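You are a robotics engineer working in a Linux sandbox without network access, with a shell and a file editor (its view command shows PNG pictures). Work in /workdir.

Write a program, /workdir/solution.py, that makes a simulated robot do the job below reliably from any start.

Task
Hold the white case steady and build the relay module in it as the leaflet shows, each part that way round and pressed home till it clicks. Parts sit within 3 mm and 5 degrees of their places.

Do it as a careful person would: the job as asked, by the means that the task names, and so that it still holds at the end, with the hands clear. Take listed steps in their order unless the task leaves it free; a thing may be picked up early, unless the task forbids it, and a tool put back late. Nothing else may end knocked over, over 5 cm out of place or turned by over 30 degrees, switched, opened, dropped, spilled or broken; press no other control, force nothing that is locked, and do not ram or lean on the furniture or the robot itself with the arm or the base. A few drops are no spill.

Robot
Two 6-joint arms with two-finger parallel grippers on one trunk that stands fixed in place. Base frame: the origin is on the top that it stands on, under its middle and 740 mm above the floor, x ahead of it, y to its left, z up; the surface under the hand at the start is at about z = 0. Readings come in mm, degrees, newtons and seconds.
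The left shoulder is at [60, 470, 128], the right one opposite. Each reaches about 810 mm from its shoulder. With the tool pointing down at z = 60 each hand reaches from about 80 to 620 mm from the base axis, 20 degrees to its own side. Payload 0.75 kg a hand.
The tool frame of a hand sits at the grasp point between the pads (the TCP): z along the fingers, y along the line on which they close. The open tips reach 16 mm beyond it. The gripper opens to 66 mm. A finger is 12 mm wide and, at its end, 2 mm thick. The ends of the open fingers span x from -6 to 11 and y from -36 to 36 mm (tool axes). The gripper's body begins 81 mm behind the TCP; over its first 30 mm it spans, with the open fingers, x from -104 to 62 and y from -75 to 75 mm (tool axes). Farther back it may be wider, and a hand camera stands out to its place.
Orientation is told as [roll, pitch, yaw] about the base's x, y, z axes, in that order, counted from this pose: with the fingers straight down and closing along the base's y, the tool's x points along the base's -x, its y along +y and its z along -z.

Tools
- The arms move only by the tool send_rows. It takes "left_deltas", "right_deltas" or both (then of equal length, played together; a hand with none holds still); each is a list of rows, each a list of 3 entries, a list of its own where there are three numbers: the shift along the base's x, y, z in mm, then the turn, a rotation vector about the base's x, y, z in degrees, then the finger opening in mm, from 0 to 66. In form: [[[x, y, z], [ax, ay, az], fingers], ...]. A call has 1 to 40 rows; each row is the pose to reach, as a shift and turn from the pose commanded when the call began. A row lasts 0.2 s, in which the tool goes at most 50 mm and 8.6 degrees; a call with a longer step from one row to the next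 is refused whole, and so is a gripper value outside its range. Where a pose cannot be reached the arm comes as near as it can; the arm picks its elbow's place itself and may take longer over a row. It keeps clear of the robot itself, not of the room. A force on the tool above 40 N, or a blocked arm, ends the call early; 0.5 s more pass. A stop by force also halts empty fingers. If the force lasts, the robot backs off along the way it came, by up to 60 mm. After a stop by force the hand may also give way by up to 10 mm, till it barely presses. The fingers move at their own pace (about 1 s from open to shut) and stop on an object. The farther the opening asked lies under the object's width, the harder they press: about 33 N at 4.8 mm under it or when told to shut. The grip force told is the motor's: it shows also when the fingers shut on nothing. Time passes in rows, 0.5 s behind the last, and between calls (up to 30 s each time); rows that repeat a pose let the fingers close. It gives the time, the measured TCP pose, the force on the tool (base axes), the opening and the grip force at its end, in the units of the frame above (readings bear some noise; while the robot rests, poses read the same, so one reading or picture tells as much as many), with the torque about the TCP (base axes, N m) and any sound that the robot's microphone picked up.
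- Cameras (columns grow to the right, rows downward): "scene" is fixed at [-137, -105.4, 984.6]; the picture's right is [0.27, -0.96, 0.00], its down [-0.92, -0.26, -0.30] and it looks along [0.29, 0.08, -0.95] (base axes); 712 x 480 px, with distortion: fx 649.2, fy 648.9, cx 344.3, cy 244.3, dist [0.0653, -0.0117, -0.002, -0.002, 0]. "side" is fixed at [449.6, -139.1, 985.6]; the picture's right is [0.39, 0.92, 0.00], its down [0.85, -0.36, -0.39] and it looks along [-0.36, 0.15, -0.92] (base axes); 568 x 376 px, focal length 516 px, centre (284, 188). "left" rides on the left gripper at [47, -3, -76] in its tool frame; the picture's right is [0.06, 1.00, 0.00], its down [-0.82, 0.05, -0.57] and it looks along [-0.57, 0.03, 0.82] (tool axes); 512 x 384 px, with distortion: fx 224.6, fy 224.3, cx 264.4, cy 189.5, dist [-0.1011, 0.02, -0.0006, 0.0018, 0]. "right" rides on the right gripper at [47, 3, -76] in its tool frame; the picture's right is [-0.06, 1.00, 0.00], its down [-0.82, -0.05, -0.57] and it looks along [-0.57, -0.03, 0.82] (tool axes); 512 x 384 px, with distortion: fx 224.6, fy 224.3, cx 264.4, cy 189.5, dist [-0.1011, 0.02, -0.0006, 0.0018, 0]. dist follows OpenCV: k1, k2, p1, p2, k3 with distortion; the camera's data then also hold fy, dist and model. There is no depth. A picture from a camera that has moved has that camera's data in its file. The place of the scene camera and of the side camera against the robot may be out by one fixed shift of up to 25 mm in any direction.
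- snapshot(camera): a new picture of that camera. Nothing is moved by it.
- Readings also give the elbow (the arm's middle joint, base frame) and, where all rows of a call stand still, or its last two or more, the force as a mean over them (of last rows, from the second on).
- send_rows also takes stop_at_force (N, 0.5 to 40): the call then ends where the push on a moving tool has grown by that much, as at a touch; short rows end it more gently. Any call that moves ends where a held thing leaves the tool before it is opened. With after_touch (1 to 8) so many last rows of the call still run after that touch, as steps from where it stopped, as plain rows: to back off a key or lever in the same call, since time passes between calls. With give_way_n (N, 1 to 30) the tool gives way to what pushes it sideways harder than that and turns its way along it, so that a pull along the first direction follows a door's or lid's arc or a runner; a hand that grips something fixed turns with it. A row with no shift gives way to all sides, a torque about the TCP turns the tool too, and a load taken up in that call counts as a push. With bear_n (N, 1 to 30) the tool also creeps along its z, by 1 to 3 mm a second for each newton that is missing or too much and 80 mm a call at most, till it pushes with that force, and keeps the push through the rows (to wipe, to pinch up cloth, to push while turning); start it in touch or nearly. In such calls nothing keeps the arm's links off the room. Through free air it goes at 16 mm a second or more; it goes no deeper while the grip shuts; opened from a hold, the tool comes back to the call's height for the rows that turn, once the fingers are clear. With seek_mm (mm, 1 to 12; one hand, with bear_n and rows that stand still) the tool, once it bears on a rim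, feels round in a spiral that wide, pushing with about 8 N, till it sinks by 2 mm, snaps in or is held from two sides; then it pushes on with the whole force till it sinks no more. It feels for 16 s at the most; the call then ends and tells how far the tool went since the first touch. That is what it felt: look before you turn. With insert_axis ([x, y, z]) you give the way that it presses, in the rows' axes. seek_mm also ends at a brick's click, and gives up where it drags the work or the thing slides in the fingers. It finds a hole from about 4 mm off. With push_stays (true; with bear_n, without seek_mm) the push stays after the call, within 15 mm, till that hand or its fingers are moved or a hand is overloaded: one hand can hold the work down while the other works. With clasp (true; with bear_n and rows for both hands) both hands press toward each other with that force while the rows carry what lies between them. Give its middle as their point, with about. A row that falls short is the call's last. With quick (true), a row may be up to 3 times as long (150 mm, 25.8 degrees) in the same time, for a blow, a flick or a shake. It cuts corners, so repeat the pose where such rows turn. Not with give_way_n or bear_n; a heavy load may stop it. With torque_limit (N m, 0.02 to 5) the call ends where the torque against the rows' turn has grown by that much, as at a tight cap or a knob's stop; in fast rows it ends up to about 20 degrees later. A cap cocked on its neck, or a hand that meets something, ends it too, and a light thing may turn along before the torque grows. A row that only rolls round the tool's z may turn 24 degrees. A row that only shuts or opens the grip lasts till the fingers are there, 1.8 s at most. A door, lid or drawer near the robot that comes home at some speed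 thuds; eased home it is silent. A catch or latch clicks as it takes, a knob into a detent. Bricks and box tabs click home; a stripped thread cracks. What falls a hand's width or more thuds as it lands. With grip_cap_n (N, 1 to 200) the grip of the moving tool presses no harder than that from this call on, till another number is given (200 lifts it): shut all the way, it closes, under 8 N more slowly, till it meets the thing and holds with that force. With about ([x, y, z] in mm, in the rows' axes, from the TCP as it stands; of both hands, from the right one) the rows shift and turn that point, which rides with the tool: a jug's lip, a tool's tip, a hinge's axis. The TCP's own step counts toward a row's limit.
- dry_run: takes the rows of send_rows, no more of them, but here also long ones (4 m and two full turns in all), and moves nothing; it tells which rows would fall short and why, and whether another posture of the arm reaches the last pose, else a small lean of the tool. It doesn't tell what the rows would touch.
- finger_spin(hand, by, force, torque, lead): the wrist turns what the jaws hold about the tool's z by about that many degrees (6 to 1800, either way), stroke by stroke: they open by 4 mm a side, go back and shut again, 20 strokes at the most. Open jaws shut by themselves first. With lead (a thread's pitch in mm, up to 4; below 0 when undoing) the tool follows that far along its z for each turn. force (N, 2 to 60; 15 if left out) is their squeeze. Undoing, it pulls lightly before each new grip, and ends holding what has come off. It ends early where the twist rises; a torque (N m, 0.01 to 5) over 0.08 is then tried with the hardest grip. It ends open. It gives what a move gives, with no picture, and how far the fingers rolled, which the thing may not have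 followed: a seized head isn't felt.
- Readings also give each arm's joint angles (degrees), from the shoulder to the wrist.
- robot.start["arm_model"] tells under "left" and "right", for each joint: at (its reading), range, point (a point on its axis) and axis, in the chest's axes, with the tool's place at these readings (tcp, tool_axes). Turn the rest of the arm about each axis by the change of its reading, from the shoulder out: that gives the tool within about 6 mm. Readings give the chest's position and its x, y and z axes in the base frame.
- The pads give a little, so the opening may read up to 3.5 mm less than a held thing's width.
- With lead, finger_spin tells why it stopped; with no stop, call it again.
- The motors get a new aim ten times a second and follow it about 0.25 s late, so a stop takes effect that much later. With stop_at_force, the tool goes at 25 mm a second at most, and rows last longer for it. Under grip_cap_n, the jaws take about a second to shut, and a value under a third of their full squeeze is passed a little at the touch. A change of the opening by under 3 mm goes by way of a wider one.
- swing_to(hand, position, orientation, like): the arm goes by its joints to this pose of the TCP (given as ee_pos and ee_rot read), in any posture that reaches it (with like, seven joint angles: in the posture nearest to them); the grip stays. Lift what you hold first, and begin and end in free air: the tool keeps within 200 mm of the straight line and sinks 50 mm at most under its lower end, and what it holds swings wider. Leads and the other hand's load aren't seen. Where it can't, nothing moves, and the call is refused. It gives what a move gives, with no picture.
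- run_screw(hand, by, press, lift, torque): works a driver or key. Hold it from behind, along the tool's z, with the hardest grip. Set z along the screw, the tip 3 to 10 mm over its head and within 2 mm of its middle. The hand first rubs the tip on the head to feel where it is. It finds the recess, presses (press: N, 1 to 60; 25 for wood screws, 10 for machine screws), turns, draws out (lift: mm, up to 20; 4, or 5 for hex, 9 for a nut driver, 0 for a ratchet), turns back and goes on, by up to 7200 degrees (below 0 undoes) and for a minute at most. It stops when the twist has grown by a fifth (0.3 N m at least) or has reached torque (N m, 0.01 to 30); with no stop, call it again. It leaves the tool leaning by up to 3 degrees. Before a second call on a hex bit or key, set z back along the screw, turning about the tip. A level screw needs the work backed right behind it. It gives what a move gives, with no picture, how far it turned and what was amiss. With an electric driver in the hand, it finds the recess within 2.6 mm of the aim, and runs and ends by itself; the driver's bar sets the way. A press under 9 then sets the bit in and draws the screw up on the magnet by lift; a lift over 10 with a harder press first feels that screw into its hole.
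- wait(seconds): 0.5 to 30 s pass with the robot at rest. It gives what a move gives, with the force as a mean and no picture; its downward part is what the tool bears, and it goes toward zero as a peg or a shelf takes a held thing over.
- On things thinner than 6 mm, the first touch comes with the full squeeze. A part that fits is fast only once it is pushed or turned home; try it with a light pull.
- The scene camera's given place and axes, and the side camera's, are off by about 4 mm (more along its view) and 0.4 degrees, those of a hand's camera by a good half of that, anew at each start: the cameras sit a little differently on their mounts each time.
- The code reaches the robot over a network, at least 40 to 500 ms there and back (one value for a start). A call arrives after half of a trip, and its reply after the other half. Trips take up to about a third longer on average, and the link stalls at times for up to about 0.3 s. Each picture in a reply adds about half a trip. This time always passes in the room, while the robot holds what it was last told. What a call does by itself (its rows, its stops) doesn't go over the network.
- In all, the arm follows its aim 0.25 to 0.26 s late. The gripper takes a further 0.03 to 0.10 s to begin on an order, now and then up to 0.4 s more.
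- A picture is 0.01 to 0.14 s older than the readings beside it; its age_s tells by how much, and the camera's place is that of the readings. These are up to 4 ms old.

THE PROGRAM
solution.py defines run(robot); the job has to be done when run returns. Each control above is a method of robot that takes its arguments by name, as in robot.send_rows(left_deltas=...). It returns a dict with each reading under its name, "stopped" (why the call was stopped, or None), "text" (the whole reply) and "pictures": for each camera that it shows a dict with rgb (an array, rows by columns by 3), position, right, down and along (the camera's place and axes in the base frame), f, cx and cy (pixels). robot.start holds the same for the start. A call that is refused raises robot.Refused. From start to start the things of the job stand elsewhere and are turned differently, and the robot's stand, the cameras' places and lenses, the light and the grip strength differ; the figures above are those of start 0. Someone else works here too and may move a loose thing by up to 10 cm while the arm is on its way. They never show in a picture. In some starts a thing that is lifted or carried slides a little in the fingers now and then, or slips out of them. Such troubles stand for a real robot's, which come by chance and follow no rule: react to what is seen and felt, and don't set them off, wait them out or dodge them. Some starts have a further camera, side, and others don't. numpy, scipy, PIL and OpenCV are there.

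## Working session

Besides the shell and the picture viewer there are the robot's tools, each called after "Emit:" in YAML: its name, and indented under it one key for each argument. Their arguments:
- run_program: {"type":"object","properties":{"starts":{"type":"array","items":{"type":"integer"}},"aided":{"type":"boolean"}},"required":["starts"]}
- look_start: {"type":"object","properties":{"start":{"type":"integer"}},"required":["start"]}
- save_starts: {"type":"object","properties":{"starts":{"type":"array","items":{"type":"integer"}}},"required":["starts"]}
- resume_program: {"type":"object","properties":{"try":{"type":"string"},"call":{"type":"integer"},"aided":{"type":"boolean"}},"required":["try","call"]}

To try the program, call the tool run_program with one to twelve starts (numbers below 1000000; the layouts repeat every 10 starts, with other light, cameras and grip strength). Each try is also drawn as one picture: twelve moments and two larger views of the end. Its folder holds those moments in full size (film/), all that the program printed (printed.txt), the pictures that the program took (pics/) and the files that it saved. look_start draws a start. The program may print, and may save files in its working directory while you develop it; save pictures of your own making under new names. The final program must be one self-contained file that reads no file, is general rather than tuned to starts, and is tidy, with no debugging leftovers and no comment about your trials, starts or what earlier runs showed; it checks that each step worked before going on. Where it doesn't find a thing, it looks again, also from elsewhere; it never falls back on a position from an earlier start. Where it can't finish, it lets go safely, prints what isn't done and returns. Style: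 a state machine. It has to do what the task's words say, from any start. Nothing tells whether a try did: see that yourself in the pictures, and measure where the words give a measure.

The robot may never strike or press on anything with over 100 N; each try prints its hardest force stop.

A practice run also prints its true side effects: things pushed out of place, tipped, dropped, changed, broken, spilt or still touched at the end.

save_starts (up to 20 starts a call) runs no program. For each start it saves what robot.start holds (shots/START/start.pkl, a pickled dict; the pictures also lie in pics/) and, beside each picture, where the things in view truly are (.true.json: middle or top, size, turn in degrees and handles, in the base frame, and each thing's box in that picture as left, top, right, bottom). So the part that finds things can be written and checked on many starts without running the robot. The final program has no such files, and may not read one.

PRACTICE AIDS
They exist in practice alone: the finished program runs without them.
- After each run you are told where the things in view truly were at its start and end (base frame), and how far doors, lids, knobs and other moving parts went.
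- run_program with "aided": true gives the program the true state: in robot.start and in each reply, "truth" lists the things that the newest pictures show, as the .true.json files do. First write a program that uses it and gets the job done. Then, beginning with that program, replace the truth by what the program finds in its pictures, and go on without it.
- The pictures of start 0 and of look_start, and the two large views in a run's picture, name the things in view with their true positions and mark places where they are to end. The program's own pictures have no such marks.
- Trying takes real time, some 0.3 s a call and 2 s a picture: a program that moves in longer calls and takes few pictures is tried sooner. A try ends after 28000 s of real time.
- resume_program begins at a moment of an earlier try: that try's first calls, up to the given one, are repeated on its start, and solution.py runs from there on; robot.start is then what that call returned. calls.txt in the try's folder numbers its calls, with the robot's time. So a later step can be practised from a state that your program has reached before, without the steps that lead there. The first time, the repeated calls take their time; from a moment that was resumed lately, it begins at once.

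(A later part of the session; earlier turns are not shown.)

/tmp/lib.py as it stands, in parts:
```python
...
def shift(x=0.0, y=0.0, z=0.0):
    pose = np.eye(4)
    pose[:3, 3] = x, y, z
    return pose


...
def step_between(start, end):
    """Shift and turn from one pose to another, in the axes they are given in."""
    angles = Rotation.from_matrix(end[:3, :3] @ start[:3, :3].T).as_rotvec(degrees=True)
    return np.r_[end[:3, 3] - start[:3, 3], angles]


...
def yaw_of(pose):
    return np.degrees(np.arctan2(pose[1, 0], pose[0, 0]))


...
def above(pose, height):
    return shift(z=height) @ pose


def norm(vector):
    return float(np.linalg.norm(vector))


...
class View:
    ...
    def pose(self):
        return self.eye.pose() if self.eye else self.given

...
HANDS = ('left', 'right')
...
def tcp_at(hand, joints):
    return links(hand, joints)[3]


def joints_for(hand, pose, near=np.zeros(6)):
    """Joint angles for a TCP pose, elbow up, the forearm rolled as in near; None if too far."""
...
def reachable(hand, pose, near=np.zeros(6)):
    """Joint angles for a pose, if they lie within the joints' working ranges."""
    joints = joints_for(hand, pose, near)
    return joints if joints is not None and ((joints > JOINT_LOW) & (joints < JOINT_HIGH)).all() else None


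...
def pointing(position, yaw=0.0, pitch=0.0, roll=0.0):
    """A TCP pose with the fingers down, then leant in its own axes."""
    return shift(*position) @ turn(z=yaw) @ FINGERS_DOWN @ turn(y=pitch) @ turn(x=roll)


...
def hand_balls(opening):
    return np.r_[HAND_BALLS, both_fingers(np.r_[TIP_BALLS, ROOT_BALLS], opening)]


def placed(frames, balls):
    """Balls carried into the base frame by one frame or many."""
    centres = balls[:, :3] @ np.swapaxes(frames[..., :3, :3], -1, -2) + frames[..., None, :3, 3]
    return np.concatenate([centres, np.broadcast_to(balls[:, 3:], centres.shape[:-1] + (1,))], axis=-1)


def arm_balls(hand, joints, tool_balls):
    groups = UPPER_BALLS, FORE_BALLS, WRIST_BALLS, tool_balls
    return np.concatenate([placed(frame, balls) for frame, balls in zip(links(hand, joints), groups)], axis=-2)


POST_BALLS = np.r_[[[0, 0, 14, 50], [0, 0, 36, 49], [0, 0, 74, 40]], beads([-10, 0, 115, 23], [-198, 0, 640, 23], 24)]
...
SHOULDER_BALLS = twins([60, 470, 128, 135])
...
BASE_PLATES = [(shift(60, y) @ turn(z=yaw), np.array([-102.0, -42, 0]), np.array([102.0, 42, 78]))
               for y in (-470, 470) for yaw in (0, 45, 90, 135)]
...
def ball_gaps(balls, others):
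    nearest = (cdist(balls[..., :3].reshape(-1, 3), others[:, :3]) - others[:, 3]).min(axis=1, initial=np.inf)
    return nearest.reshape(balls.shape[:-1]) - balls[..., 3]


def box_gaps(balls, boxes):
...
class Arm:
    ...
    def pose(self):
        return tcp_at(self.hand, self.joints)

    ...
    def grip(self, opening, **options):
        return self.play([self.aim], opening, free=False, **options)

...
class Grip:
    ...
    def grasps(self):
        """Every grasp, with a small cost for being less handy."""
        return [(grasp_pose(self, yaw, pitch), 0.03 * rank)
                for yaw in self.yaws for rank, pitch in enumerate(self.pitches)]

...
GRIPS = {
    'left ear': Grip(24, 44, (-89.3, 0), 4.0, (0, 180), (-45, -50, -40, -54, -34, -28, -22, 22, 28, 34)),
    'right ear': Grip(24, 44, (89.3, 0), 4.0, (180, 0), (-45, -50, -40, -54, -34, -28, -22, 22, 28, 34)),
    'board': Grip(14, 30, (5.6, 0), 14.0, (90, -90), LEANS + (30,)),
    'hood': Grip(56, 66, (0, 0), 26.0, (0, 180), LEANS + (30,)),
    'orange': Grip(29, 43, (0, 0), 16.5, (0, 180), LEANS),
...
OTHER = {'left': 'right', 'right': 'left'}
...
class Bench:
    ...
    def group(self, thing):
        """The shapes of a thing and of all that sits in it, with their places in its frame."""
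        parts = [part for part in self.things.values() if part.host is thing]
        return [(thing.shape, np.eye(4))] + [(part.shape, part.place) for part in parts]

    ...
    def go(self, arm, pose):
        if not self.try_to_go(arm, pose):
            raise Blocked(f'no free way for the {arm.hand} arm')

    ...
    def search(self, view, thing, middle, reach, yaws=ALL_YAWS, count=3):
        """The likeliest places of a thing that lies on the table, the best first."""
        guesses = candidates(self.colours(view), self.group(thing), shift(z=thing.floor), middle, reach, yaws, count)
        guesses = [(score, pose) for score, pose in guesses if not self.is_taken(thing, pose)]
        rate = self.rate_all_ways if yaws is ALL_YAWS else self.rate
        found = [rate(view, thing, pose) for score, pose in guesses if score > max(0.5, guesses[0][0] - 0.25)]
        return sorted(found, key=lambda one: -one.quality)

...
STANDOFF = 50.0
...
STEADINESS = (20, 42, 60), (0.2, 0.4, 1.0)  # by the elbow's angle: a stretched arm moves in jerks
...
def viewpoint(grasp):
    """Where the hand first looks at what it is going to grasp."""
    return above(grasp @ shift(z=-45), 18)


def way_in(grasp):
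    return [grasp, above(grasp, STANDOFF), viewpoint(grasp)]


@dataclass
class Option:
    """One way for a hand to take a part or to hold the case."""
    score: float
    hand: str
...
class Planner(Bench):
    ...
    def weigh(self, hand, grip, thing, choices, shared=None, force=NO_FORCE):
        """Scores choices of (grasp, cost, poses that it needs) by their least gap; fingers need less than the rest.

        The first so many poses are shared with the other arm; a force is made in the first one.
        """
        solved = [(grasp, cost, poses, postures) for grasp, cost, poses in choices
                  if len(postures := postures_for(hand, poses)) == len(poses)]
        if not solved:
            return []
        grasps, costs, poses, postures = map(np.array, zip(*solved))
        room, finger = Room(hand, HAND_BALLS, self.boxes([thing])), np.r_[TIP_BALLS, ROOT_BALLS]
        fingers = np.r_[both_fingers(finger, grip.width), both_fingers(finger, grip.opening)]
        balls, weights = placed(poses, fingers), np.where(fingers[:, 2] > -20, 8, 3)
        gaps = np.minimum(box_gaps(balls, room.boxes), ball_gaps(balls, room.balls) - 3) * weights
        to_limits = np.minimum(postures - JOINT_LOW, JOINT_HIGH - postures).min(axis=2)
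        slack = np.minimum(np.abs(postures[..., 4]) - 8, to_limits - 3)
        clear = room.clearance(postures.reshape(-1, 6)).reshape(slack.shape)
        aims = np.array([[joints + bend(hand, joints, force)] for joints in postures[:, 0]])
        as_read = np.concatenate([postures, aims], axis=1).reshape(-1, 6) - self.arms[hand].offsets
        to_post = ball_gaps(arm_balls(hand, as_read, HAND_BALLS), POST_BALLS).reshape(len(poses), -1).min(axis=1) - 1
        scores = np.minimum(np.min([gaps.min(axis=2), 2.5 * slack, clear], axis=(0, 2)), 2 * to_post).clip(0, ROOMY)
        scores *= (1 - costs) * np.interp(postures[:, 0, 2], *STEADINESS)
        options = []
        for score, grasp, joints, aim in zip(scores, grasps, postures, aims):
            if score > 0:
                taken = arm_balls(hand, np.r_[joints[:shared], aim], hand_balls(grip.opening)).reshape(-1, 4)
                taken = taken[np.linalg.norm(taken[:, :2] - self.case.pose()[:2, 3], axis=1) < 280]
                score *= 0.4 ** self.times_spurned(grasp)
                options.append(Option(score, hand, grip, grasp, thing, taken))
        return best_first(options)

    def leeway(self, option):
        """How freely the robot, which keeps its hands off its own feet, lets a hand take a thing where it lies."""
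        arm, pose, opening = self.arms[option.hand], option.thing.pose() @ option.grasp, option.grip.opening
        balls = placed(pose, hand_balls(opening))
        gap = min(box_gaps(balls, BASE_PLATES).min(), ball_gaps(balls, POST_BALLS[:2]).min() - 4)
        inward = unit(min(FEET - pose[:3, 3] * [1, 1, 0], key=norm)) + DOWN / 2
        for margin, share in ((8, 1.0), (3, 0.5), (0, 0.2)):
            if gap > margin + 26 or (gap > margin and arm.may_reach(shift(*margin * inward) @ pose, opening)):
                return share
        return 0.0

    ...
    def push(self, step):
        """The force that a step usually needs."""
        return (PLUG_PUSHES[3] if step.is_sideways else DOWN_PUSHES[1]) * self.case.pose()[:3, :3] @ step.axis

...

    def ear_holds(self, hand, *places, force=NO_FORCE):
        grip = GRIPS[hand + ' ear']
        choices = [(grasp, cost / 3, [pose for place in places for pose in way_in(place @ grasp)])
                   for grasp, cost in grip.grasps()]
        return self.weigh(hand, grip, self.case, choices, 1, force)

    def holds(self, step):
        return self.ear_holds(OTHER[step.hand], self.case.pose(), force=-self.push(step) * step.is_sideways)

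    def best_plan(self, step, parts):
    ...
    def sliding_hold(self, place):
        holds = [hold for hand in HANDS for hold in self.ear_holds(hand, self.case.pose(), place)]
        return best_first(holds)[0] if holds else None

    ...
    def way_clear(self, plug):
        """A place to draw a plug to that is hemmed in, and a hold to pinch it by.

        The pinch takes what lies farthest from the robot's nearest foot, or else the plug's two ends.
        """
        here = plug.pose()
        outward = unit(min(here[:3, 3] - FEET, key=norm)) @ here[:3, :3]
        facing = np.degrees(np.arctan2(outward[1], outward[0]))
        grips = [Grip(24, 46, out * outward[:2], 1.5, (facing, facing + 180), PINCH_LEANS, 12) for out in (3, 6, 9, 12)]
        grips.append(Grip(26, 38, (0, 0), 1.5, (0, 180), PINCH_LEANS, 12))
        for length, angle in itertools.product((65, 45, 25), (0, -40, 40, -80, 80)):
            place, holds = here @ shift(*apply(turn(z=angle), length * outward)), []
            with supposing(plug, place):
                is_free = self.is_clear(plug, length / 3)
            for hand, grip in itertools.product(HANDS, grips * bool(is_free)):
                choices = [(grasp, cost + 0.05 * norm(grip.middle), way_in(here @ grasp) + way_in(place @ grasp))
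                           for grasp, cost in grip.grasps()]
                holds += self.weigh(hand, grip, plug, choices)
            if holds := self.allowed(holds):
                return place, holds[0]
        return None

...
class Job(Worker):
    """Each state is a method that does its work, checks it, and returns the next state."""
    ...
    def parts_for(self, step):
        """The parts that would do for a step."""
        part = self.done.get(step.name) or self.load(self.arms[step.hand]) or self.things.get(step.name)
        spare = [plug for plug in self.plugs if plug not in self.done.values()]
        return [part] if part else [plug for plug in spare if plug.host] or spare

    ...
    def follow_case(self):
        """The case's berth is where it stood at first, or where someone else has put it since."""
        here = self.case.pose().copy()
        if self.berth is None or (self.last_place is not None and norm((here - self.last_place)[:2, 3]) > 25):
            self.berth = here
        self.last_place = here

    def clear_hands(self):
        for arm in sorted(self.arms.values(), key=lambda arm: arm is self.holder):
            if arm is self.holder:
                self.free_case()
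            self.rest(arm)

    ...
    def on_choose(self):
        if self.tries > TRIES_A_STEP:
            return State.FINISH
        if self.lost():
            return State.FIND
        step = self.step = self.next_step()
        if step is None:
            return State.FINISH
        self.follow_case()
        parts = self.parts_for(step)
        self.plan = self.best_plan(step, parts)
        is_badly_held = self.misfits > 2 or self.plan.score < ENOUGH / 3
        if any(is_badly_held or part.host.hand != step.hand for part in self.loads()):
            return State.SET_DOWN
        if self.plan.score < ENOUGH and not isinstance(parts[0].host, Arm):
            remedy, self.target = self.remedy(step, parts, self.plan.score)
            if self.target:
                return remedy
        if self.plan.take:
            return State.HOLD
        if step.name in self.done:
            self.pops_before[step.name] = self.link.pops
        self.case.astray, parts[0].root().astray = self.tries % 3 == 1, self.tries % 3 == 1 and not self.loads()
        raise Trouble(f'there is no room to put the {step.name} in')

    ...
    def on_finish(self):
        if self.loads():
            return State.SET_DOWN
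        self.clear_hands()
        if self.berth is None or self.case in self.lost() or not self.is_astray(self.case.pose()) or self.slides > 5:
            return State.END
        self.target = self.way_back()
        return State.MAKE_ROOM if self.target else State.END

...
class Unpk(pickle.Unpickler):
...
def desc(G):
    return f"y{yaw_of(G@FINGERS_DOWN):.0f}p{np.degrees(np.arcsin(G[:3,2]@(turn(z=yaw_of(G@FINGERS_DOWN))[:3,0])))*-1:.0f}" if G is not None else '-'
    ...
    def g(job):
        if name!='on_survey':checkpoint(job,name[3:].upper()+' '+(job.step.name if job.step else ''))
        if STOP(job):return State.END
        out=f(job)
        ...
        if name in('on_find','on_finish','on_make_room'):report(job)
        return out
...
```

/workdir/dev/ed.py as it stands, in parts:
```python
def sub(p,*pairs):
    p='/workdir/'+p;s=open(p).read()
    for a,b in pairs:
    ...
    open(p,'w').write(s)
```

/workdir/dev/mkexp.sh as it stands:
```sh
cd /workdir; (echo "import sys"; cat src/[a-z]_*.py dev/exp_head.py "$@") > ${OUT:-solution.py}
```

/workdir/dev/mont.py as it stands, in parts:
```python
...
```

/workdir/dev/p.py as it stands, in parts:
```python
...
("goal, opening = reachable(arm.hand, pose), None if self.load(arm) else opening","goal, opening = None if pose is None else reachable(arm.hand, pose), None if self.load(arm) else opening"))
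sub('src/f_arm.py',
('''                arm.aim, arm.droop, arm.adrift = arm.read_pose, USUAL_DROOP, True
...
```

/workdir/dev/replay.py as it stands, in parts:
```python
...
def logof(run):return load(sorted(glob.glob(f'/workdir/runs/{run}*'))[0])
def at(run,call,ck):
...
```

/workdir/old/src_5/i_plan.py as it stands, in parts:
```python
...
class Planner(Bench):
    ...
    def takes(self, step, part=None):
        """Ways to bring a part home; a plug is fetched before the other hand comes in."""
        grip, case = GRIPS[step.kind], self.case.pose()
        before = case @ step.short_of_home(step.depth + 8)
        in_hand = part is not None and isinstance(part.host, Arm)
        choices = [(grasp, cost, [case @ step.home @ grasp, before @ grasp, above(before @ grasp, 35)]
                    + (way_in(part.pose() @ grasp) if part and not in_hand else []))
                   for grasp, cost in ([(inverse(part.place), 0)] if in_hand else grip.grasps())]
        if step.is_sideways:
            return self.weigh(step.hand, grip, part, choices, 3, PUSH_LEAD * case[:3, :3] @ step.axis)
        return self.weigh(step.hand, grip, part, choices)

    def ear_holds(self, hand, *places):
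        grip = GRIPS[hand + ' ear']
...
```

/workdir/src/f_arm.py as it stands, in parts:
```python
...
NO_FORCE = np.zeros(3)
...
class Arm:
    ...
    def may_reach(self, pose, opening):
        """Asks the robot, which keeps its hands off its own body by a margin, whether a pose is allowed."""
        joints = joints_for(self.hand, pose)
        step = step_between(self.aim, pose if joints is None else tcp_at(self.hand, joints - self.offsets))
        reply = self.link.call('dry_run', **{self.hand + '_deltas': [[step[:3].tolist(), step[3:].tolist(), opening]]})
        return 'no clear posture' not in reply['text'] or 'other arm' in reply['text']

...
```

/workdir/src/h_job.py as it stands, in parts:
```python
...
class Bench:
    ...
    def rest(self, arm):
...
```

```bash
cd /workdir; sed -n '555,612p' runs/047_start87/trace.txt | grep -v 'every row' | cut -c1-200; cat dev/ld.py dev/replay.py dev/e23.py dev/sh.py; grep -n '^CK' runs/047_start87/trace.txt | tail -52 | awk '{print $2,$4,$5,$6,$7}' | tr '\n' ';'
```

```text
  ! 472 ['right hand would fall short: row 1 (row 1: joint 6 at its end (1 is at the shoulder); short by 240.0 mm and 109.0 degrees; another posture of the arm reaches the last pose)']
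  ! 474 ['right hand would fall short: row 1 (row 1: joint 6 at its end (1 is at the shoulder); short by 235.0 mm and 108.0 degrees; another posture of the arm reaches the last pose)']
  ! 476 ['right hand would fall short: row 1 (row 1: joint 6 at its end (1 is at the shoulder); short by 230.0 mm and 105.0 degrees; another posture of the arm reaches the last pose)']
  ! 478 ['right hand would fall short: row 1 (row 1: joint 6 at its end (1 is at the shoulder); short by 227.0 mm and 103.0 degrees; another posture of the arm reaches the last pose)']
  ! 483 ['right hand would fall short: row 1 (row 1: joint 6 at its end (1 is at the shoulder); short by 245.0 mm and 111.0 degrees; another posture of the arm reaches the last pose)']
  ! 484 ['left hand would fall short: row 1 (row 1: the arm would meet the other arm; short by 141.0 mm and 82.0 degrees; no clear posture reaches the last pose from here)']
  ! 485 ["right hand would fall short: row 1 (row 1: the arm would meet the robot's body; short by 8.0 mm and 2.0 degrees; no clear posture reaches the last pose from here; it does with the tool turne
  ! 486 ["right hand would fall short: row 1 (row 1: the arm would meet the robot's body; short by 4.0 mm and 1.0 degrees; no clear posture reaches the last pose from here; it does with the tool turne
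  ! 487 ['right hand would fall short: row 1 (row 1: joint 6 at its end (1 is at the shoulder); short by 96.0 mm and 87.0 degrees; no clear posture reaches the last pose from here; it does with the to
  ! 488 ['left hand would fall short: row 1 (row 1: the arm would meet the other arm; short by 86.0 mm and 26.0 degrees; no clear posture reaches the last pose from here)']
  ! 489 ['right hand would fall short: row 1 (row 1: joint 6 at its end (1 is at the shoulder); short by 119.0 mm and 65.0 degrees; another posture of the arm reaches the last pose)']
  ! 490 ['right hand would fall short: row 1 (row 1: joint 6 at its end (1 is at the shoulder); short by 116.0 mm and 64.0 degrees; another posture of the arm reaches the last pose)']
  ! 491 ['right hand would fall short: row 1 (row 1: joint 6 at its end (1 is at the shoulder); short by 113.0 mm and 62.0 degrees; another posture of the arm reaches the last pose)']
CK 491 (491) RELAY front right plug 1007s
   rate 497 left plug 3 q 0.78 sup 0.92 at [ 67. -47.   4.] -83 tilt 0.6
   rate 497 left plug 3 q 0.37 sup 0.53 at [ 64. -48. -15.] 8 tilt 0.4
   rate 497 left plug 3 q 0.40 sup 0.50 at [ 66. -47.   3.] 97 tilt 0.6
   rate 497 left plug 3 q 0.40 sup 0.57 at [ 63. -48. -16.] -173 tilt 0.2
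  ! 498 ["left hand out of reach, approached as far as the arm can: row 5 (row 5: the arm would meet the robot's body; short by 5.0 mm and 0.0 degrees)"]
RELAY: the left arm was held up: out of reach
CK 498 (498) RECOVER front right plug 1027s
CK 506 (506) CHOOSE front right plug 1031s
  ! 519 ["left hand would fall short: row 1 (row 1: the arm would meet the robot's body; short by 15.0 mm and 0.0 degrees; no clear posture reaches the last pose from here; it does with the tool turne
  ! 520 ['right hand would fall short: row 1 (row 1: the arm would meet the other arm; short by 117.0 mm and 14.0 degrees; no clear posture reaches the last pose from here)']
  ! 521 ['left hand would fall short: row 1 (row 1: joint 6 at its end (1 is at the shoulder); short by 44.0 mm and 89.0 degrees; no clear posture reaches the last pose from here; it does with the too
  ! 522 ['right hand would fall short: row 1 (row 1: the arm would meet the other arm; short by 188.0 mm and 70.0 degrees; no clear posture reaches the last pose from here; it does with the tool turne
  ! 523 ['right hand would fall short: row 1 (row 1: the arm would meet the other arm; short by 77.0 mm and 36.0 degrees; no clear posture reaches the last pose from here; it does with the tool turned
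  ! 524 ['right hand would fall short: row 1 (row 1: the arm would meet the other arm; short by 77.0 mm and 36.0 degrees; no clear posture reaches the last pose from here; it does with the tool turned
  ! 525 ['right hand would fall short: row 1 (row 1: the arm would meet the other arm; short by 64.0 mm and 31.0 degrees; no clear posture reaches the last pose from here; it does with the tool turned
  ! 526 ['right hand would fall short: row 1 (row 1: the arm would meet the other arm; short by 166.0 mm and 25.0 degrees; no clear posture reaches the last pose from here)']
  ! 527 ['right hand would fall short: row 1 (row 1: the arm would meet the other arm; short by 89.0 mm and 32.0 degrees; no clear posture reaches the last pose from here)']
  ! 528 ['right hand would fall short: row 1 (row 1: the arm would meet the other arm; short by 70.0 mm and 26.0 degrees; no clear posture reaches the last pose from here; it does with the tool turned
CK 528 (528) MAKE_ROOM front right plug 1038s
   rate 532 right plug 3 q 0.82 sup 0.91 at [ 65. -46.  -1.] -83 tilt 1.5
   rate 532 right plug 3 q 0.30 sup 0.38 at [ 63. -43.  -3.] 8 tilt 0.8
   rate 532 right plug 3 q 0.44 sup 0.53 at [ 65. -46.  -1.] 97 tilt 0.9
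   rate 532 right plug 3 q 0.34 sup 0.45 at [ 62. -43.  -7.] -173 tilt 1.0
  ! 533 ["right hand out of reach, approached as far as the arm can: row 4 (row 4: the arm would meet the robot's body; short by 12.0 mm and 0.0 degrees)"]
MAKE_ROOM: the right arm was held up: out of reach
import pickle,glob,sys,cv2,numpy as np
from mont import mont
def load(run):
    d=glob.glob(f'/workdir/runs/{run:03d}_*')[0] if isinstance(run,int) else run
    return unpack(pickle.load(open(d+'/log.pkl','rb')))
def unpack(x):
    for n,k,r in x[1]:
        for p in r.get('pictures',{}).values():
            if p['rgb'].ndim<3:p['rgb']=cv2.imdecode(p['rgb'],1)
    return x
def pic(l,i): 
    return list(l[i][2]['pictures'].values())[0]
def bgr(p): return p['rgb'][...,::-1].copy()
"""offline: job+view at a snapshot call of a run"""
import pickle,glob,json,time,sys
exec(open('/tmp/lib.py').read())
from mont import mont
from ld import load
class Fake:
    def __init__(s,start):s.start=start;s.Refused=Exception;s.log=[];s.notes=[];s.base=0;s.t0=time.time()
def logof(run):return load(sorted(glob.glob(f'/workdir/runs/{run}*'))[0])
def at(run,call,ck):
    global REC
    s,l=logof(run);REC=r=Fake(s);job=restore(*ck)
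    for n,k,rep in l[:call]:
        if 'left_ee_pos' in rep:
            for a in job.arms.values():a.read(rep)
    if l[call-1][0]!='snapshot':return job,None
    r.snapshot=lambda camera:l[call-1][2]
    cam=l[call-1][1]['camera']
    if cam in HANDS:return job,job.look(job.arms[cam])
    v=job.snapshot(cam);v.eye=Eye(job.chart,cam,v.given);return job,v
def draw(view,fits,sc=1.5,gamma=.75):
    o=cv2.resize((255*(view.rgb[...,::-1]/255)**gamma).astype(np.uint8),None,fx=sc,fy=sc,interpolation=cv2.INTER_CUBIC)
    for f in fits:
        e=f.edges
        if e is None:continue
        a=view.project(apply(f.pose,e.points-e.halves*.5));b=view.project(apply(f.pose,e.points+e.halves*.5))
        for p,q,w in zip(a,b,e.weight):cv2.line(o,tuple(np.round(((p+.5)*sc-.5)*16).astype(int)),tuple(np.round(((q+.5)*sc-.5)*16).astype(int)),(0,255,255) if w>.45 else (0,0,255),1,cv2.LINE_AA,4)
    return o
def main(r):
    global STOP
    t=r.start['t']
    if t<1:return Job(r).run()
    x=r.start['left_ee_pos']
    print('resume',t)
    if t>800:job=restore('040_start53',727)
    else:
        job=restore('040_start58',360);STOP=lambda j:j.state is State.HOLD and j.step.kind=='plug'
    job.run();print(job.link.clicks,job.link.pops)
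"""python sh.py run call... : overlays of the fits made in those pictures"""
from ld import *
import os
def sh(run,calls,sc=1.5,cols=3,crop=None,lines=True,out='a',gamma=.75):
    d=sorted(glob.glob(f'/workdir/runs/{run}*'))[0];s,l=load(d);N=pickle.load(open(d+'/notes.pkl','rb'));ims=[]
    for c in calls:
        o=cv2.resize((255*(bgr(pic(l,c-1))/255)**gamma).astype(np.uint8),None,fx=sc,fy=sc,interpolation=cv2.INTER_CUBIC)
        for n in N:
            if n.get('call')==c-1 and lines:
                for p,q,w in zip(n['a'].astype(float),n['b'].astype(float),n['w']):cv2.line(o,tuple(np.round(((p+.5)*sc-.5)*16).astype(int)),tuple(np.round(((q+.5)*sc-.5)*16).astype(int)),(0,255,255) if w>.45 else (0,0,255),1,cv2.LINE_AA,4)
        if crop:o=o[int(crop[1]*sc):int(crop[3]*sc),int(crop[0]*sc):int(crop[2]*sc)]
        ims.append(o)
    cv2.imwrite(f'/workdir/v/{out}.png',mont(ims,cols,1,calls))
if __name__=='__main__':
    kw=dict(a.split('=') for a in sys.argv[2:] if '=' in a)
    sh(sys.argv[1],[int(a) for a in sys.argv[2:] if '=' not in a],**{k:eval(v) for k,v in kw.items()})
320 ALIGN hood 726s ;326 PRESS hood 739s ;328 RELEASE hood 746s ;332 CHOOSE hood 752s ;341 HOLD display 755s ;355 PICK display 776s ;364 ALIGN display 798s ;370 PRESS display 815s ;371 RELEASE display 819s ;375 CHOOSE display 827s ;381 MAKE_ROOM front left plug;405 CHOOSE front left plug;421 HOLD front left plug;432 PICK front left plug;441 ALIGN front left plug;458 PRESS front left plug;468 RELEASE front left plug;471 CHOOSE front left plug;491 RELAY front right plug;498 RECOVER front right plug;506 CHOOSE front right plug;528 MAKE_ROOM front right plug;533 RECOVER front right plug;538 CHOOSE front right plug;562 RELAY front right plug;567 RECOVER front right plug;572 CHOOSE front right plug;593 MAKE_ROOM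 front right plug;598 RECOVER front right plug;603 CHOOSE front right plug;637 MAKE_ROOM front right plug;642 RECOVER front right plug;646 CHOOSE front right plug;673 RELAY front right plug;678 RECOVER front right plug;683 CHOOSE front right plug;704 MAKE_ROOM front right plug;709 RECOVER front right plug;715 CHOOSE front right plug;739 RELAY front right plug;744 RECOVER front right plug;751 CHOOSE front right plug;799 MAKE_ROOM front right plug;804 RECOVER front right plug;809 CHOOSE front right plug;861 RELAY front right plug;866 RECOVER front right plug;871 CHOOSE front right plug;919 MAKE_ROOM front right plug;924 RECOVER front right plug;930 CHOOSE front right plug;930 FINISH front right plug;
```

```bash
cd /workdir; OUT=/tmp/lib.py sh dev/mkexp.sh; cd dev; cat > q.py <<'E'
from replay import *
import re
run='047_start87'
s,l=logof(run)
import replay
for c,ck in ((498,491),(533,528),(567,562),(598,593),(642,637),(678,673),(709,704),(744,739),(804,799),(866,861),(924,919)):
    job,_=at(run,c,(run,ck))
    txt=l[c-1][2]['text'];hand='left' if 'left hand out' in txt else 'right';arm=job.arms[hand]
    opt=job.target[0] if isinstance(job.target[0],Option) else job.target[1]
    j=arm.reading
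    B=arm_balls(hand,j,hand_balls(arm.gap));g=ball_gaps(B,POST_BALLS);k=g.argmin()
    pk=(np.linalg.norm(POST_BALLS[:,:3]-B[k,:3],axis=1)-POST_BALLS[:,3]).argmin()
    G=opt.thing.pose()@opt.grasp
    gj=joints_for(hand,G)-arm.offsets
    g2=ball_gaps(arm_balls(hand,gj,hand_balls(opt.grip.opening)),POST_BALLS)
    print(c,hand,re.search(r'row \d+: .*?\)',txt).group(0)[40:],len(l[c-1][1][hand+'_deltas']),f'score {opt.score:.1f}',desc(G),'open',opt.grip.opening,round(arm.gap),'read',arm.read_pose[:3,3],'graspread',tcp_at(hand,gj)[:3,3],f'gap {g[k]:.1f} ball',k,B[k],pk,f'at grasp {g2.min():.1f}')
E
timeout 300 python q.py; for r in 040_start57 043_start67 046_start77; do grep -v '^   see\|^   rate\|^  offset\|every row\|would fall' ../runs/$r/trace.txt | grep -i 'plug' | grep 'RELAY\|MAKE_ROOM\|plan' | cut -c1-150; echo; done
```

```text
498 left dy; short by 5.0 mm and 0.0 degrees) 6 score 4.6 y3p16 open 36 36 read [ 69.5 -56.   50.2] graspread [ 65.3 -55.3  24.4] gap 17.5 ball 52 [ 55.8 -38.9  38.1   1.5] 1 at grasp 10.0
533 right dy; short by 12.0 mm and 0.0 degrees) 6 score 8.0 y96p-24 open 38 38 read [ 65.5 -49.1  61.4] graspread [ 64.9 -41.8  24. ] gap 14.4 ball 51 [ 44.9 -45.4  47.7   1.5] 1 at grasp 5.7
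567 left dy; short by 5.0 mm and 0.0 degrees) 6 score 0.4 y-174p-18 open 36 36 read [ 65.5 -54.6  55.8] graspread [ 61.9 -55.9  26.7] gap 17.8 ball 67 [ 57.3 -36.7  41.8   1.5] 1 at grasp 9.4
598 right dy; short by 9.0 mm and 0.0 degrees) 6 score 4.8 y-83p24 open 38 38 read [ 68.8 -54.2  57.9] graspread [ 66.1 -47.2  21.2] gap 15.6 ball 68 [ 46.9 -45.2  47.3   1.5] 1 at grasp 6.8
642 right dy; short by 9.0 mm and 0.0 degrees) 6 score 2.0 y-83p32 open 38 38 read [ 67.8 -59.2  54.4] graspread [ 68.3 -49.9  20.7] gap 17.2 ball 68 [ 45.7 -49.   45.3   1.5] 1 at grasp 9.3
678 left dy; short by 5.0 mm and 0.0 degrees) 5 score 0.6 y7p16 open 36 36 read [ 70.2 -55.5  53.4] graspread [ 67.4 -55.5  24.5] gap 17.8 ball 52 [ 56.  -38.7  41.3   1.5] 1 at grasp 10.2
709 right dy; short by 12.0 mm and 0.0 degrees) 5 score 4.6 y-83p24 open 38 38 read [ 69.1 -56.2  56.5] graspread [ 66.3 -47.6  21.3] gap 17.0 ball 68 [ 47.2 -47.3  45.7   1.5] 1 at grasp 7.4
744 left dy; short by 6.0 mm and 0.0 degrees) 6 score 0.2 y-173p-18 open 36 36 read [ 65.7 -56.8  51.9] graspread [ 62.1 -56.4  26.7] gap 17.9 ball 79 [ 65.1 -23.4  83.8  12. ] 2 at grasp 9.2
804 right dy; short by 15.0 mm and 1.0 degrees) 6 score 3.2 y97p-24 open 38 38 read [ 69.2 -50.7  59.6] graspread [ 65.5 -42.1  24.1] gap 18.1 ball 51 [ 48.6 -47.4  45.8   1.5] 1 at grasp 7.0
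866 left dy; short by 4.0 mm and 0.0 degrees) 6 score 0.2 y8p16 open 36 36 read [ 70.1 -55.1  54. ] graspread [ 67.5 -55.6  24.7] gap 17.5 ball 52 [ 56.  -38.2  42.    1.5] 1 at grasp 10.0
924 right dy; short by 9.0 mm and 0.0 degrees) 6 score 2.0 y-82p24 open 38 38 read [ 70.2 -54.8  57.6] graspread [ 66.3 -47.6  21.4] gap 17.0 ball 68 [ 48.3 -46.   46.9   1.5] 1 at grasp 7.4
  plan 2 take 13 plug 1 y-90p-0 hold 13 y0p-54 x (-89.3, 0)
CK 395 (395) MAKE_ROOM front left plug 1026s
  plan 5 take 10 plug 2 y90p-24 hold 16 y0p-45 x (-89.3, 0)
CK 504 (504) RELAY front right plug 1240s
  plan 13 take 16 plug 3 y90p-6 hold 13 y180p-54 x (89.3, 0)
CK 584 (584) RELAY back right plug 1430s
  plan 7 take 12 plug 1 y90p-18 hold 16 y180p-50 x (89.3, 0)
  plan 14 take 15 plug 4 y90p-18 hold 16 y0p-50 x (-89.3, 0)
  plan 16 take 16 plug 4 y90p-18 hold 16 y0p-50 x (-89.3, 0)
  plan 16 take 16 plug 4 y90p-18 hold 16 y0p-50 x (-89.3, 0)

  plan 6 take 13 plug 1 y-90p-0 hold 13 y0p-54 x (-89.3, 0)
CK 538 (538) MAKE_ROOM front right plug 1077s
CK 584 (584) RELAY front right plug 1123s
CK 616 (616) RELAY front right plug 1135s
  plan 10 take 14 plug 4 y90p-6 hold 13 y180p-54 x (89.3, 0)
CK 686 (686) RELAY back right plug 1238s
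  plan 11 take 14 plug 2 y90p-24 hold 13 y180p-54 x (89.3, 0)
  plan 13 take 16 plug 2 y90p-24 hold 13 y180p-54 x (89.3, 0)
  plan 11 take 13 plug 3 y-90p-0 hold 13 y0p-54 x (-89.3, 0)
  plan 11 take 13 plug 3 y-90p-0 hold 13 y0p-54 x (-89.3, 0)

CK 425 (425) MAKE_ROOM front left plug 1075s
  plan 6 take 11 plug 1 y90p-24 hold 16 y0p-45 x (-89.3, 0)
CK 582 (582) RELAY front right plug 1400s
CK 627 (627) MAKE_ROOM front right plug 1451s
MAKE_ROOM: the plug 4 is not where it was
CK 666 (666) RELAY front right plug 1516s
  plan 10 take 12 plug 2 y90p-6 hold 13 y180p-54 x (89.3, 0)
CK 773 (773) RELAY back right plug 1771s
  plan 6 take 14 plug 3 y-90p-0 hold 13 y180p-54 x (89.3, 0)
  plan 15 take 15 plug 4 y90p-18 hold 16 y0p-45 x (-89.3, 0)
  plan 15 take 15 plug 4 y90p-18 hold 16 y0p-45 x (-89.3, 0)
  plan 15 take 15 plug 4 y90p-18 hold 16 y0p-45 x (-89.3, 0)
```

```bash
cd /workdir; cat > dev/e28.py <<'E'
def main(r):
    job=Job(r)
    for arm in job.arms.values():job.rest(arm)
    out=[]
    rng=np.random.default_rng(0)
    def ok(arm,pose,op):
        step=step_between(arm.aim,pose)
        t=r.r.dry_run(**{arm.hand+'_deltas':[[step[:3].tolist(),step[3:].tolist(),op]]})['text']
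        return 'no clear posture' not in t,t
    n=0
    while n<26:
        hand=HANDS[n%2];arm=job.arms[hand]
        az=rng.uniform(-110,-20) if hand=='right' else rng.uniform(-50,20)
        yaw=rng.uniform(-180,180);pitch=rng.choice([0,-12,-24,-36,16,24,32]);op=float(rng.choice([36,46]))
        d=np.array([np.cos(np.radians(az)),np.sin(np.radians(az))])
        P=lambda rr,z:pointing((*(rr*d),z),yaw,pitch)
        j=reachable(hand,P(90,20))
        if j is None or j[4]<15 or abs(j[5])>150:continue
        B=arm_balls(hand,j,hand_balls(op));g=ball_gaps(B,POST_BALLS)
        if g.min()<12:continue
        n+=1;row=[]
        for z in(21,36,51,75):
            lo,hi=45.,125.
            if not ok(arm,P(hi,z),op)[0]:row.append('--');continue
            for _ in range(6):
                m=(lo+hi)/2
                if ok(arm,P(m,z),op)[0]:hi=m
                else:lo=m
            B=arm_balls(hand,joints_for(hand,P(hi,z)),hand_balls(op));g=ball_gaps(B,POST_BALLS);k=g.argmin()
            row.append(f'r{hi:.0f} g{g[k]:.0f} b{k} z{B[k,2]:.0f}');out.append((hand,P(hi,z),P(lo,z),op))
        print(hand,f'az{az:.0f} y{yaw:.0f} p{pitch} o{op:.0f}',' | '.join(row))
    pickle.dump(out,open('lim.pkl','wb'))
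E
sh dev/mkexp.sh dev/e28.py
```

```text
(no output)
```

Emit:
run_program:
  starts: [87]

```text
start 87: the program ran to its end; ended at 144 s after 732 calls; force stops 0; side effects: none; picture: runs/048_start87/film.png
truly, at the start (base frame, mm): white module case middle [186.0, 52.0, 7.0], turned -104.0 degrees; green relay board middle [55.0, 269.0, 28.0], turned -105.0 degrees; orange relay middle [228.0, -158.0, 21.0], turned -93.0 degrees; blue relay middle [223.0, -254.0, 21.0], turned -93.0 degrees; blue relay middle [225.0, -206.0, 21.0], turned -93.0 degrees; orange relay middle [220.0, -302.0, 21.0], turned -93.0 degrees; silver converter module middle [166.0, -195.0, 20.0], turned -93.0 degrees; red radio module middle [168.0, -151.0, 22.0], turned -93.0 degrees; yellow fuse middle [164.0, -233.0, 19.0], turned -93.0 degrees; grey module hood middle [215.0, 304.0, 24.0], turned -112.0 degrees; black display middle [161.0, -293.0, 15.0], turned -93.0 degrees; green terminal plug middle [73.0, -49.0, 7.0], turned -82.0 degrees; green terminal plug middle [55.0, -133.0, 7.0], turned -63.0 degrees; green terminal plug middle [72.0, -283.0, 7.0], turned 78.0 degrees; green terminal plug middle [69.0, -201.0, 7.0], turned 122.0 degrees; leaflet middle [431.0, 11.0, 133.0], turned -105.0 degrees
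truly, at the end (base frame, mm): white module case middle [186.0, 52.0, 7.0], turned -104.0 degrees; green relay board middle [55.0, 269.0, 28.0], turned -105.0 degrees; orange relay middle [228.0, -158.0, 21.0], turned -93.0 degrees; blue relay middle [223.0, -254.0, 21.0], turned -93.0 degrees; blue relay middle [225.0, -206.0, 21.0], turned -93.0 degrees; orange relay middle [220.0, -302.0, 21.0], turned -93.0 degrees; silver converter module middle [166.0, -195.0, 20.0], turned -93.0 degrees; red radio module middle [168.0, -151.0, 22.0], turned -93.0 degrees; yellow fuse middle [164.0, -233.0, 19.0], turned -93.0 degrees; grey module hood middle [215.0, 304.0, 24.0], turned -112.0 degrees; black display middle [161.0, -293.0, 15.0], turned -93.0 degrees; green terminal plug middle [73.0, -49.0, 7.0], turned -82.0 degrees; green terminal plug middle [55.0, -133.0, 7.0], turned -63.0 degrees; green terminal plug middle [72.0, -283.0, 7.0], turned 78.0 degrees; green terminal plug middle [69.0, -201.0, 7.0], turned 122.0 degrees; parts holder middle [196.0, -228.0, 6.0], turned -93.0 degrees
left az-2 y-40 p32 o36 r80 g6 b68 z12 | r85 g13 b68 z27 | r86 g14 b68 z42 | r64 g1 b68 z66
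right az-57 y-58 p24 o36 r51 g-8 b68 z11 | r56 g-3 b68 z26 | r58 g-2 b68 z41 | r46 g-3 b68 z65
left az16 y-14 p24 o46 r74 g1 b68 z11 | r79 g7 b68 z26 | r80 g9 b68 z41 | r58 g-3 b68 z65
right az-36 y-30 p32 o46 r55 g-6 b52 z12 | r62 g2 b52 z27 | r64 g3 b52 z42 | r46 g-3 b52 z66
left az12 y4 p16 o36 r58 g-4 b45 z113 | r60 g-0 b68 z24 | r62 g2 b68 z39 | r46 g-4 b68 z63
right az-31 y112 p-12 o46 r79 g6 b63 z55 | r76 g8 b61 z52 | r74 g9 b53 z41 | r50 g-6 b51 z61
left az-13 y-148 p-36 o46 r80 g6 b67 z9 | r82 g9 b67 z24 | r84 g11 b67 z39 | r61 g-3 b67 z63
right az-59 y-178 p-36 o46 r89 g11 b79 z51 | r88 g11 b67 z24 | r88 g12 b67 z39 | r66 g-1 b67 z63
left az18 y32 p32 o36 r59 g-8 b52 z12 | r68 g2 b52 z27 | r68 g2 b52 z42 | r46 g-8 b52 z66
right az-94 y-40 p32 o36 r91 g16 b52 z12 | r91 g17 b52 z27 | r91 g17 b52 z42 | r70 g5 b52 z66
left az1 y-148 p-24 o36 r69 g4 b67 z8 | r71 g7 b67 z23 | r72 g8 b67 z38 | r46 g-8 b67 z62
right az-31 y-10 p16 o46 r69 g2 b52 z9 | r70 g4 b52 z24 | r71 g5 b52 z39 | r46 g-8 b52 z63
left az4 y150 p-12 o36 r78 g5 b48 z151 | r75 g7 b48 z166 | r72 g10 b48 z181 | r50 g-4 b51 z61
right az-67 y113 p-36 o46 r46 g-7 b51 z9 | r50 g-3 b51 z24 | r52 g-0 b51 z39 | r46 g2 b51 z63
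left az-10 y-146 p-12 o36 r88 g12 b79 z55 | r84 g12 b81 z91 | r79 g11 b79 z85 | r58 g-1 b77 z91
right az-62 y113 p-36 o46 r48 g-8 b51 z9 | r54 g-1 b51 z24 | r56 g1 b51 z39 | r46 g0 b51 z63
left az3 y-22 p16 o46 r71 g3 b68 z9 | r72 g5 b68 z24 | r74 g6 b68 z39 | r49 g-7 b68 z63
right az-47 y-62 p16 o36 r61 g-2 b68 z9 | r64 g1 b68 z24 | r66 g3 b68 z39 | r46 g-6 b68 z63
left az5 y20 p16 o36 r61 g-3 b52 z9 | r64 g0 b52 z24 | r66 g3 b52 z39 | r46 g-6 b52 z63
right az-63 y-26 p32 o36 r79 g5 b52 z12 | r84 g12 b52 z27 | r84 g12 b52 z42 | r61 g-1 b52 z66
left az0 y173 p-36 o46 r50 g-7 b51 z9 | r56 g-0 b51 z24 | r58 g1 b51 z39 | r46 g-1 b51 z63
right az-21 y121 p-12 o46 r79 g6 b63 z55 | r76 g8 b61 z52 | r74 g8 b53 z41 | r50 g-6 b59 z82
left az-1 y31 p24 o46 r74 g1 b52 z11 | r78 g6 b52 z26 | r80 g8 b52 z41 | r55 g-6 b52 z65
right az-26 y-40 p16 o36 r61 g-2 b68 z9 | r64 g1 b68 z24 | r65 g2 b68 z39 | r46 g-6 b68 z63
left az18 y143 p-36 o46 r88 g11 b51 z9 | r88 g12 b51 z24 | r88 g12 b51 z39 | r66 g-1 b51 z63
right az-78 y-100 p24 o36 r68 g-1 b68 z11 | r72 g5 b68 z26 | r75 g8 b68 z41 | r49 g-7 b68 z65
real 126s cpu 2s
```

```bash
cd /workdir; for r in 83 84 86; do grep -B12 'was held up' runs/047_start$r/trace.txt | grep -v '^   see\|every row\|would fall' | cut -c1-200 | grep '^CK\|!\|held\|rate.* q 0.[7-9]'; echo; done; cat dev/ed.py
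```

```text
CK 378 (378) MAKE_ROOM front left plug 791s
   rate 385 right case q 0.83 sup 0.90 at [198.  26.   0.] -120 tilt 0.6
  ! 393 ['right hand out of reach, approached as far as the arm can: row 9 (row 9: joint 4, 6 at its end (1 is at the shoulder); short by 4.0 mm and 2.0 degrees)']
MAKE_ROOM: the right arm was held up: out of reach

CK 461 (461) RELAY front right plug 1041s
   rate 469 right plug 1 q 0.76 sup 0.83 at [-16. -91.   1.] -116 tilt 1.5
  ! 470 ["right hand out of reach, approached as far as the arm can: row 3 (row 3: the arm would meet the robot's body; short by 6.0 mm and 0.0 degrees)"]
RELAY: the right arm was held up: out of reach
CK 555 (555) RELAY back right plug 1186s
   rate 562 right plug 1 q 0.77 sup 0.86 at [-18. -90.  -0.] -115 tilt 1.4
  ! 563 ["right hand out of reach, approached as far as the arm can: row 3 (row 3: the arm would meet the robot's body; short by 4.0 mm and 0.0 degrees)"]
RELAY: the right arm was held up: out of reach
CK 642 (642) CHOOSE back right plug 1336s
CK 645 (645) RELAY back left plug 1338s
   rate 652 right plug 1 q 0.77 sup 0.85 at [-17. -91.   1.] -115 tilt 1.3
  ! 653 ["right hand out of reach, approached as far as the arm can: row 3 (row 3: the arm would meet the robot's body; short by 4.0 mm and 0.0 degrees)"]
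RELAY: the right arm was held up: out of reach

CK 418 (418) RELAY front right plug 915s
   rate 427 right plug 1 q 0.77 sup 0.86 at [   7. -298.    1.] 83 tilt 1.2
  ! 428 ["right hand out of reach, approached as far as the arm can: row 4 (row 4: the arm would meet the robot's body; short by 5.0 mm and 0.0 degrees)"]
RELAY: the right arm was held up: out of reach

def sub(p,*pairs):
    p='/workdir/'+p;s=open(p).read()
    for a,b in pairs:
        assert s.count(a)>=1,(p,a);s=s.replace(a,b)
    open(p,'w').write(s)
```

```bash
cd /workdir/dev; cat > q.py <<'E'
from replay import *
s,l=logof('047_start83')
for c in range(384,402):
    n,k,r=l[c-1]
    if 'right_joint angles' in r:print(c,n,len(k.get('right_deltas',[])),r['right_joint angles'],r['right_ee_pos'],r['right_contact_force'])
job,_=at('047_start83',379,('047_start83',378))
place,hold=job.target
for P in(job.case.pose(),place):print(P[:3,3],yaw_of(P),joints_for('right',P@hold.grasp),hold.score)
s,l=logof('047_start86')
job,_=at('047_start86',428,('047_start86',418))
o=job.target[0];print(desc(o.thing.pose()@o.grasp),o.score,job.arms['right'].read_pose[:3,3],(o.thing.pose()@o.grasp)[:3,3])
B=placed(job.arms['right'].read_pose,hand_balls(36));g=box_gaps(B,BASE_PLATES);print(g.min(),B[g.argmin()],ball_gaps(B,SHOULDER_BALLS).min())
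E
timeout 300 python q.py
```

```text
384 send_rows 17 [88.7, -1.2, 0.0, 137.3, -78.6, 20.8, 99.6] [138.5, -90.7, 68.8] [-0.4, 0.9, 2.9]
386 send_rows 6 [85.8, 8.7, 0.0, 133.0, -98.6, 19.3, 118.4] [155.4, -60.7, 38.9] [-1.9, -6.3, 2.7]
388 send_rows 5 [85.7, 11.8, 0.0, 133.3, -108.5, 19.7, 129.0] [154.6, -59.3, 21.4] [1.0, -0.9, 2.9]
389 send_rows 2 [85.7, 11.9, 0.0, 133.4, -109.9, 20.1, 129.9] [155.5, -58.9, 21.5] [0.4, 0.1, 2.9]
390 send_rows 3 [85.7, 11.9, 0.0, 133.4, -108.1, 20.6, 128.8] [158.0, -60.8, 21.4] [-0.8, -1.6, -1.4]
391 send_rows 2 [85.8, 12.0, 0.0, 133.4, -109.1, 20.7, 129.6] [157.3, -59.7, 21.6] [0.7, -3.2, 2.9]
392 send_rows 1 [85.8, 12.0, 0.0, 133.3, -108.7, 20.6, 129.4] [157.1, -59.9, 21.2] [-1.0, -5.5, 2.6]
393 send_rows 19 [74.4, 10.3, 0.0, 136.6, -173.9, 13.3, 175.0] [177.7, -66.0, 23.5] [0.0, 6.0, -1.5]
394 wait 0 [74.4, 10.3, 0.0, 136.6, -174.0, 13.3, 175.0] [177.7, -66.2, 23.5] [0.2, 6.7, -2.5]
395 send_rows 0 [74.4, 10.3, 0.0, 136.6, -174.0, 13.3, 175.0] [177.7, -66.4, 23.5] [0.2, 6.7, -2.8]
396 send_rows 0 [74.4, 10.2, 0.0, 136.7, -174.0, 13.3, 175.0] [177.7, -66.5, 23.5] [0.9, 6.0, -2.6]
397 send_rows 1 [74.3, 10.2, 0.0, 136.7, -174.2, 13.3, 175.2] [178.3, -66.7, 23.5] [1.0, 2.1, 1.1]
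[199.5  22.2   0. ] -120.1981727612187 [ 85.8  11.8 133.7  68.5 -19.5 -48.2] 16.0
[197.9   0.4   0. ] -81.71366158409775 [ 54.1  12.2 132.9 -88.6 -29.5  53.9] 16.0
y175p-0 16.0 [  14.8 -301.9   50.2] [   8.5 -298.2   20. ]
20.6461329809909 [  16.8 -341.7  106.2   18. ] -32.62270441748673
```

```bash
cd /workdir/dev; cat > q.py <<'E'
from ed import sub
sub('src/f_arm.py',("""        return 'no clear posture' not in reply['text'] or 'other arm' in reply['text']""","""        return 'no clear posture' not in reply['text']"""))
sub('src/i_plan.py',
("""def way_in(grasp):
    return [grasp, above(grasp, STANDOFF), viewpoint(grasp)]
""","""def way_in(grasp):
    return [grasp, above(grasp, STANDOFF), viewpoint(grasp)]


def way_along(first, last):
    \"\"\"The poses of a hand that takes a thing, draws it over the table and lets go.\"\"\"
    return way_in(first) + [first, last, above(last, STANDOFF)]
"""),
("""        The first so many poses are shared with the other arm; a force is made in the first one.
""","""        The poses come in runs of three, within which the forearm should not roll over. The first so many poses
        are shared with the other arm; a force is made in the first one.
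"""),
("""        scores *= (1 - costs) * np.interp(postures[:, 0, 2], *STEADINESS)
""","""        rolls = np.ptp(postures[..., 3].reshape(len(poses), -1, 3), axis=2).max(axis=1)
        scores *= (1 - costs) * np.interp(postures[:, 0, 2], *STEADINESS) * np.where(rolls > 90, 0.4, 1)
"""),
("""            if gap > margin + 26 or (gap > margin and arm.may_reach(shift(*margin * inward) @ pose, opening)):
                return share
""","""            tests = (arm.may_reach(above(shift(*margin * inward) @ pose, rise), opening) for rise in (30, 0))
            if gap > margin + 26 or (gap > margin - 10 and all(tests)):
                return share
"""),
("""    def ear_holds(self, hand, *places, force=NO_FORCE):
        grip = GRIPS[hand + ' ear']
        choices = [(grasp, cost / 3, [pose for place in places for pose in way_in(place @ grasp)])
                   for grasp, cost in grip.grasps()]
        return self.weigh(hand, grip, self.case, choices, 1, force)

    def holds(self, step):
        return self.ear_holds(OTHER[step.hand], self.case.pose(), force=-self.push(step) * step.is_sideways)
""","""    def ear_holds(self, hand, place=None, force=NO_FORCE):
        \"\"\"Ways to hold the case where it is, or to draw it to a place.\"\"\"
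        grip, here = GRIPS[hand + ' ear'], self.case.pose()
        choices = [(grasp, cost / 3, way_in(here @ grasp) if place is None else way_along(here @ grasp, place @ grasp))
                   for grasp, cost in grip.grasps()]
        return self.weigh(hand, grip, self.case, choices, 1, force)

    def holds(self, step):
        return self.ear_holds(OTHER[step.hand], force=-self.push(step) * step.is_sideways)
"""),
("self.ear_holds(hand, self.case.pose(), place)]","self.ear_holds(hand, place)]"),
("way_in(here @ grasp) + way_in(place @ grasp))","way_along(here @ grasp, place @ grasp))"),
)
sub('src/k_job.py',
("""        self.follow_case()
        parts = self.parts_for(step)
""","""        if step.is_sideways:
            self.clear_hands()
        self.follow_case()
        parts = self.parts_for(step)
"""),
("or self.slides > 5:","or self.slides > 9:"))
E
python q.py; cat plan_test.py; cd ..; OUT=/tmp/lib.py sh dev/mkexp.sh; cd dev; timeout 550 python plan_test.py "range(10)" 2>&1 | tail -30 | cut -c1-260
```

```text
exec(open('plan_lib.py').read())
def may(arm,pose,op):
    B=placed(pose,hand_balls(op));a=np.linalg.norm(B[:,:2]-shoulder(arm.hand)[:2],axis=1)-104;b=B[:,2]-79
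    return (np.hypot(np.maximum(a,0),np.maximum(b,0))-B[:,3]).min()>10 and ball_gaps(B,POST_BALLS[:2]).min()>12
Arm.may_reach=may
for st in eval(sys.argv[1]):
    job=mk(st);out=[];t0=time.time();job.berth=job.case.pose().copy()
    while len(job.done)<14:
        try:s=Job.__dict__['on_choose'].__closure__[0].cell_contents(job)
        except Trouble as t:out.append(str(t));break
        if s is State.MAKE_ROOM:out.append(f'ROOM{job.target[1].thing.name[:4]} {step_between(job.berth if job.target[1].thing is job.case else job.target[1].thing.place,job.target[0])[[0,1,5]].round()} {job.target[1].hand} {job.target[1].score:.0f}');job.target[1].thing.place=job.target[0];job.slides+=1;job.hold=None
        elif s is State.RELAY:p,h,pl=job.target;out.append(f'R{"h" if h else to_twist(pl)[[0,1,5]].round()}{p.score:.0f}');p.thing.put(h,pl);job.relays+=1;job.hold=None
        else:
            P=job.plan;out.append((f'{job.step.name[:3]} {P.score:.0f}' if job.step.kind in('plug','board','hood') or P.score<9 else '')+(f'[{desc(P.take.grasp)} {desc(P.hold.grasp)} e{reachable(P.take.hand,job.case.pose()@job.step.home@P.take.grasp)[2]:.0f}]' if job.step.is_sideways else '')+('' if P.hold is job.hold else 'H'));job.hold=P.hold;job.part.put(job.case,job.step.home);job.done[job.step.name]=job.part;job.link.clicks+=1;job.pops_before[job.step.name]=0;job.slides=job.relays=0
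    print(st,' '.join(out),f'{time.time()-t0:.0f}s',flush=True)
Traceback (most recent call last):
  File "<string>", line 1117, in call
AttributeError: 'R' object has no attribute 'swing_to'

During handling of the above exception, another exception occurred:

Traceback (most recent call last):
  File "/workdir/dev/plan_test.py", line 9, in <module>
    try:s=Job.__dict__['on_choose'].__closure__[0].cell_contents(job)
          ~~~~~~~~~~~~~~~~~~~~~~~~~~~~~~~~~~~~~~~~~~~~~~~~~~~~~~^^^^^
  File "<string>", line 2355, in on_choose
  File "<string>", line 2325, in clear_hands
  File "<string>", line 1485, in rest
  File "<string>", line 1480, in go
  File "<string>", line 1476, in try_to_go
  File "<string>", line 1052, in travel
  File "<string>", line 1037, in swing
  File "<string>", line 1118, in call
AttributeError: 'R' object has no attribute 'Refused'
```

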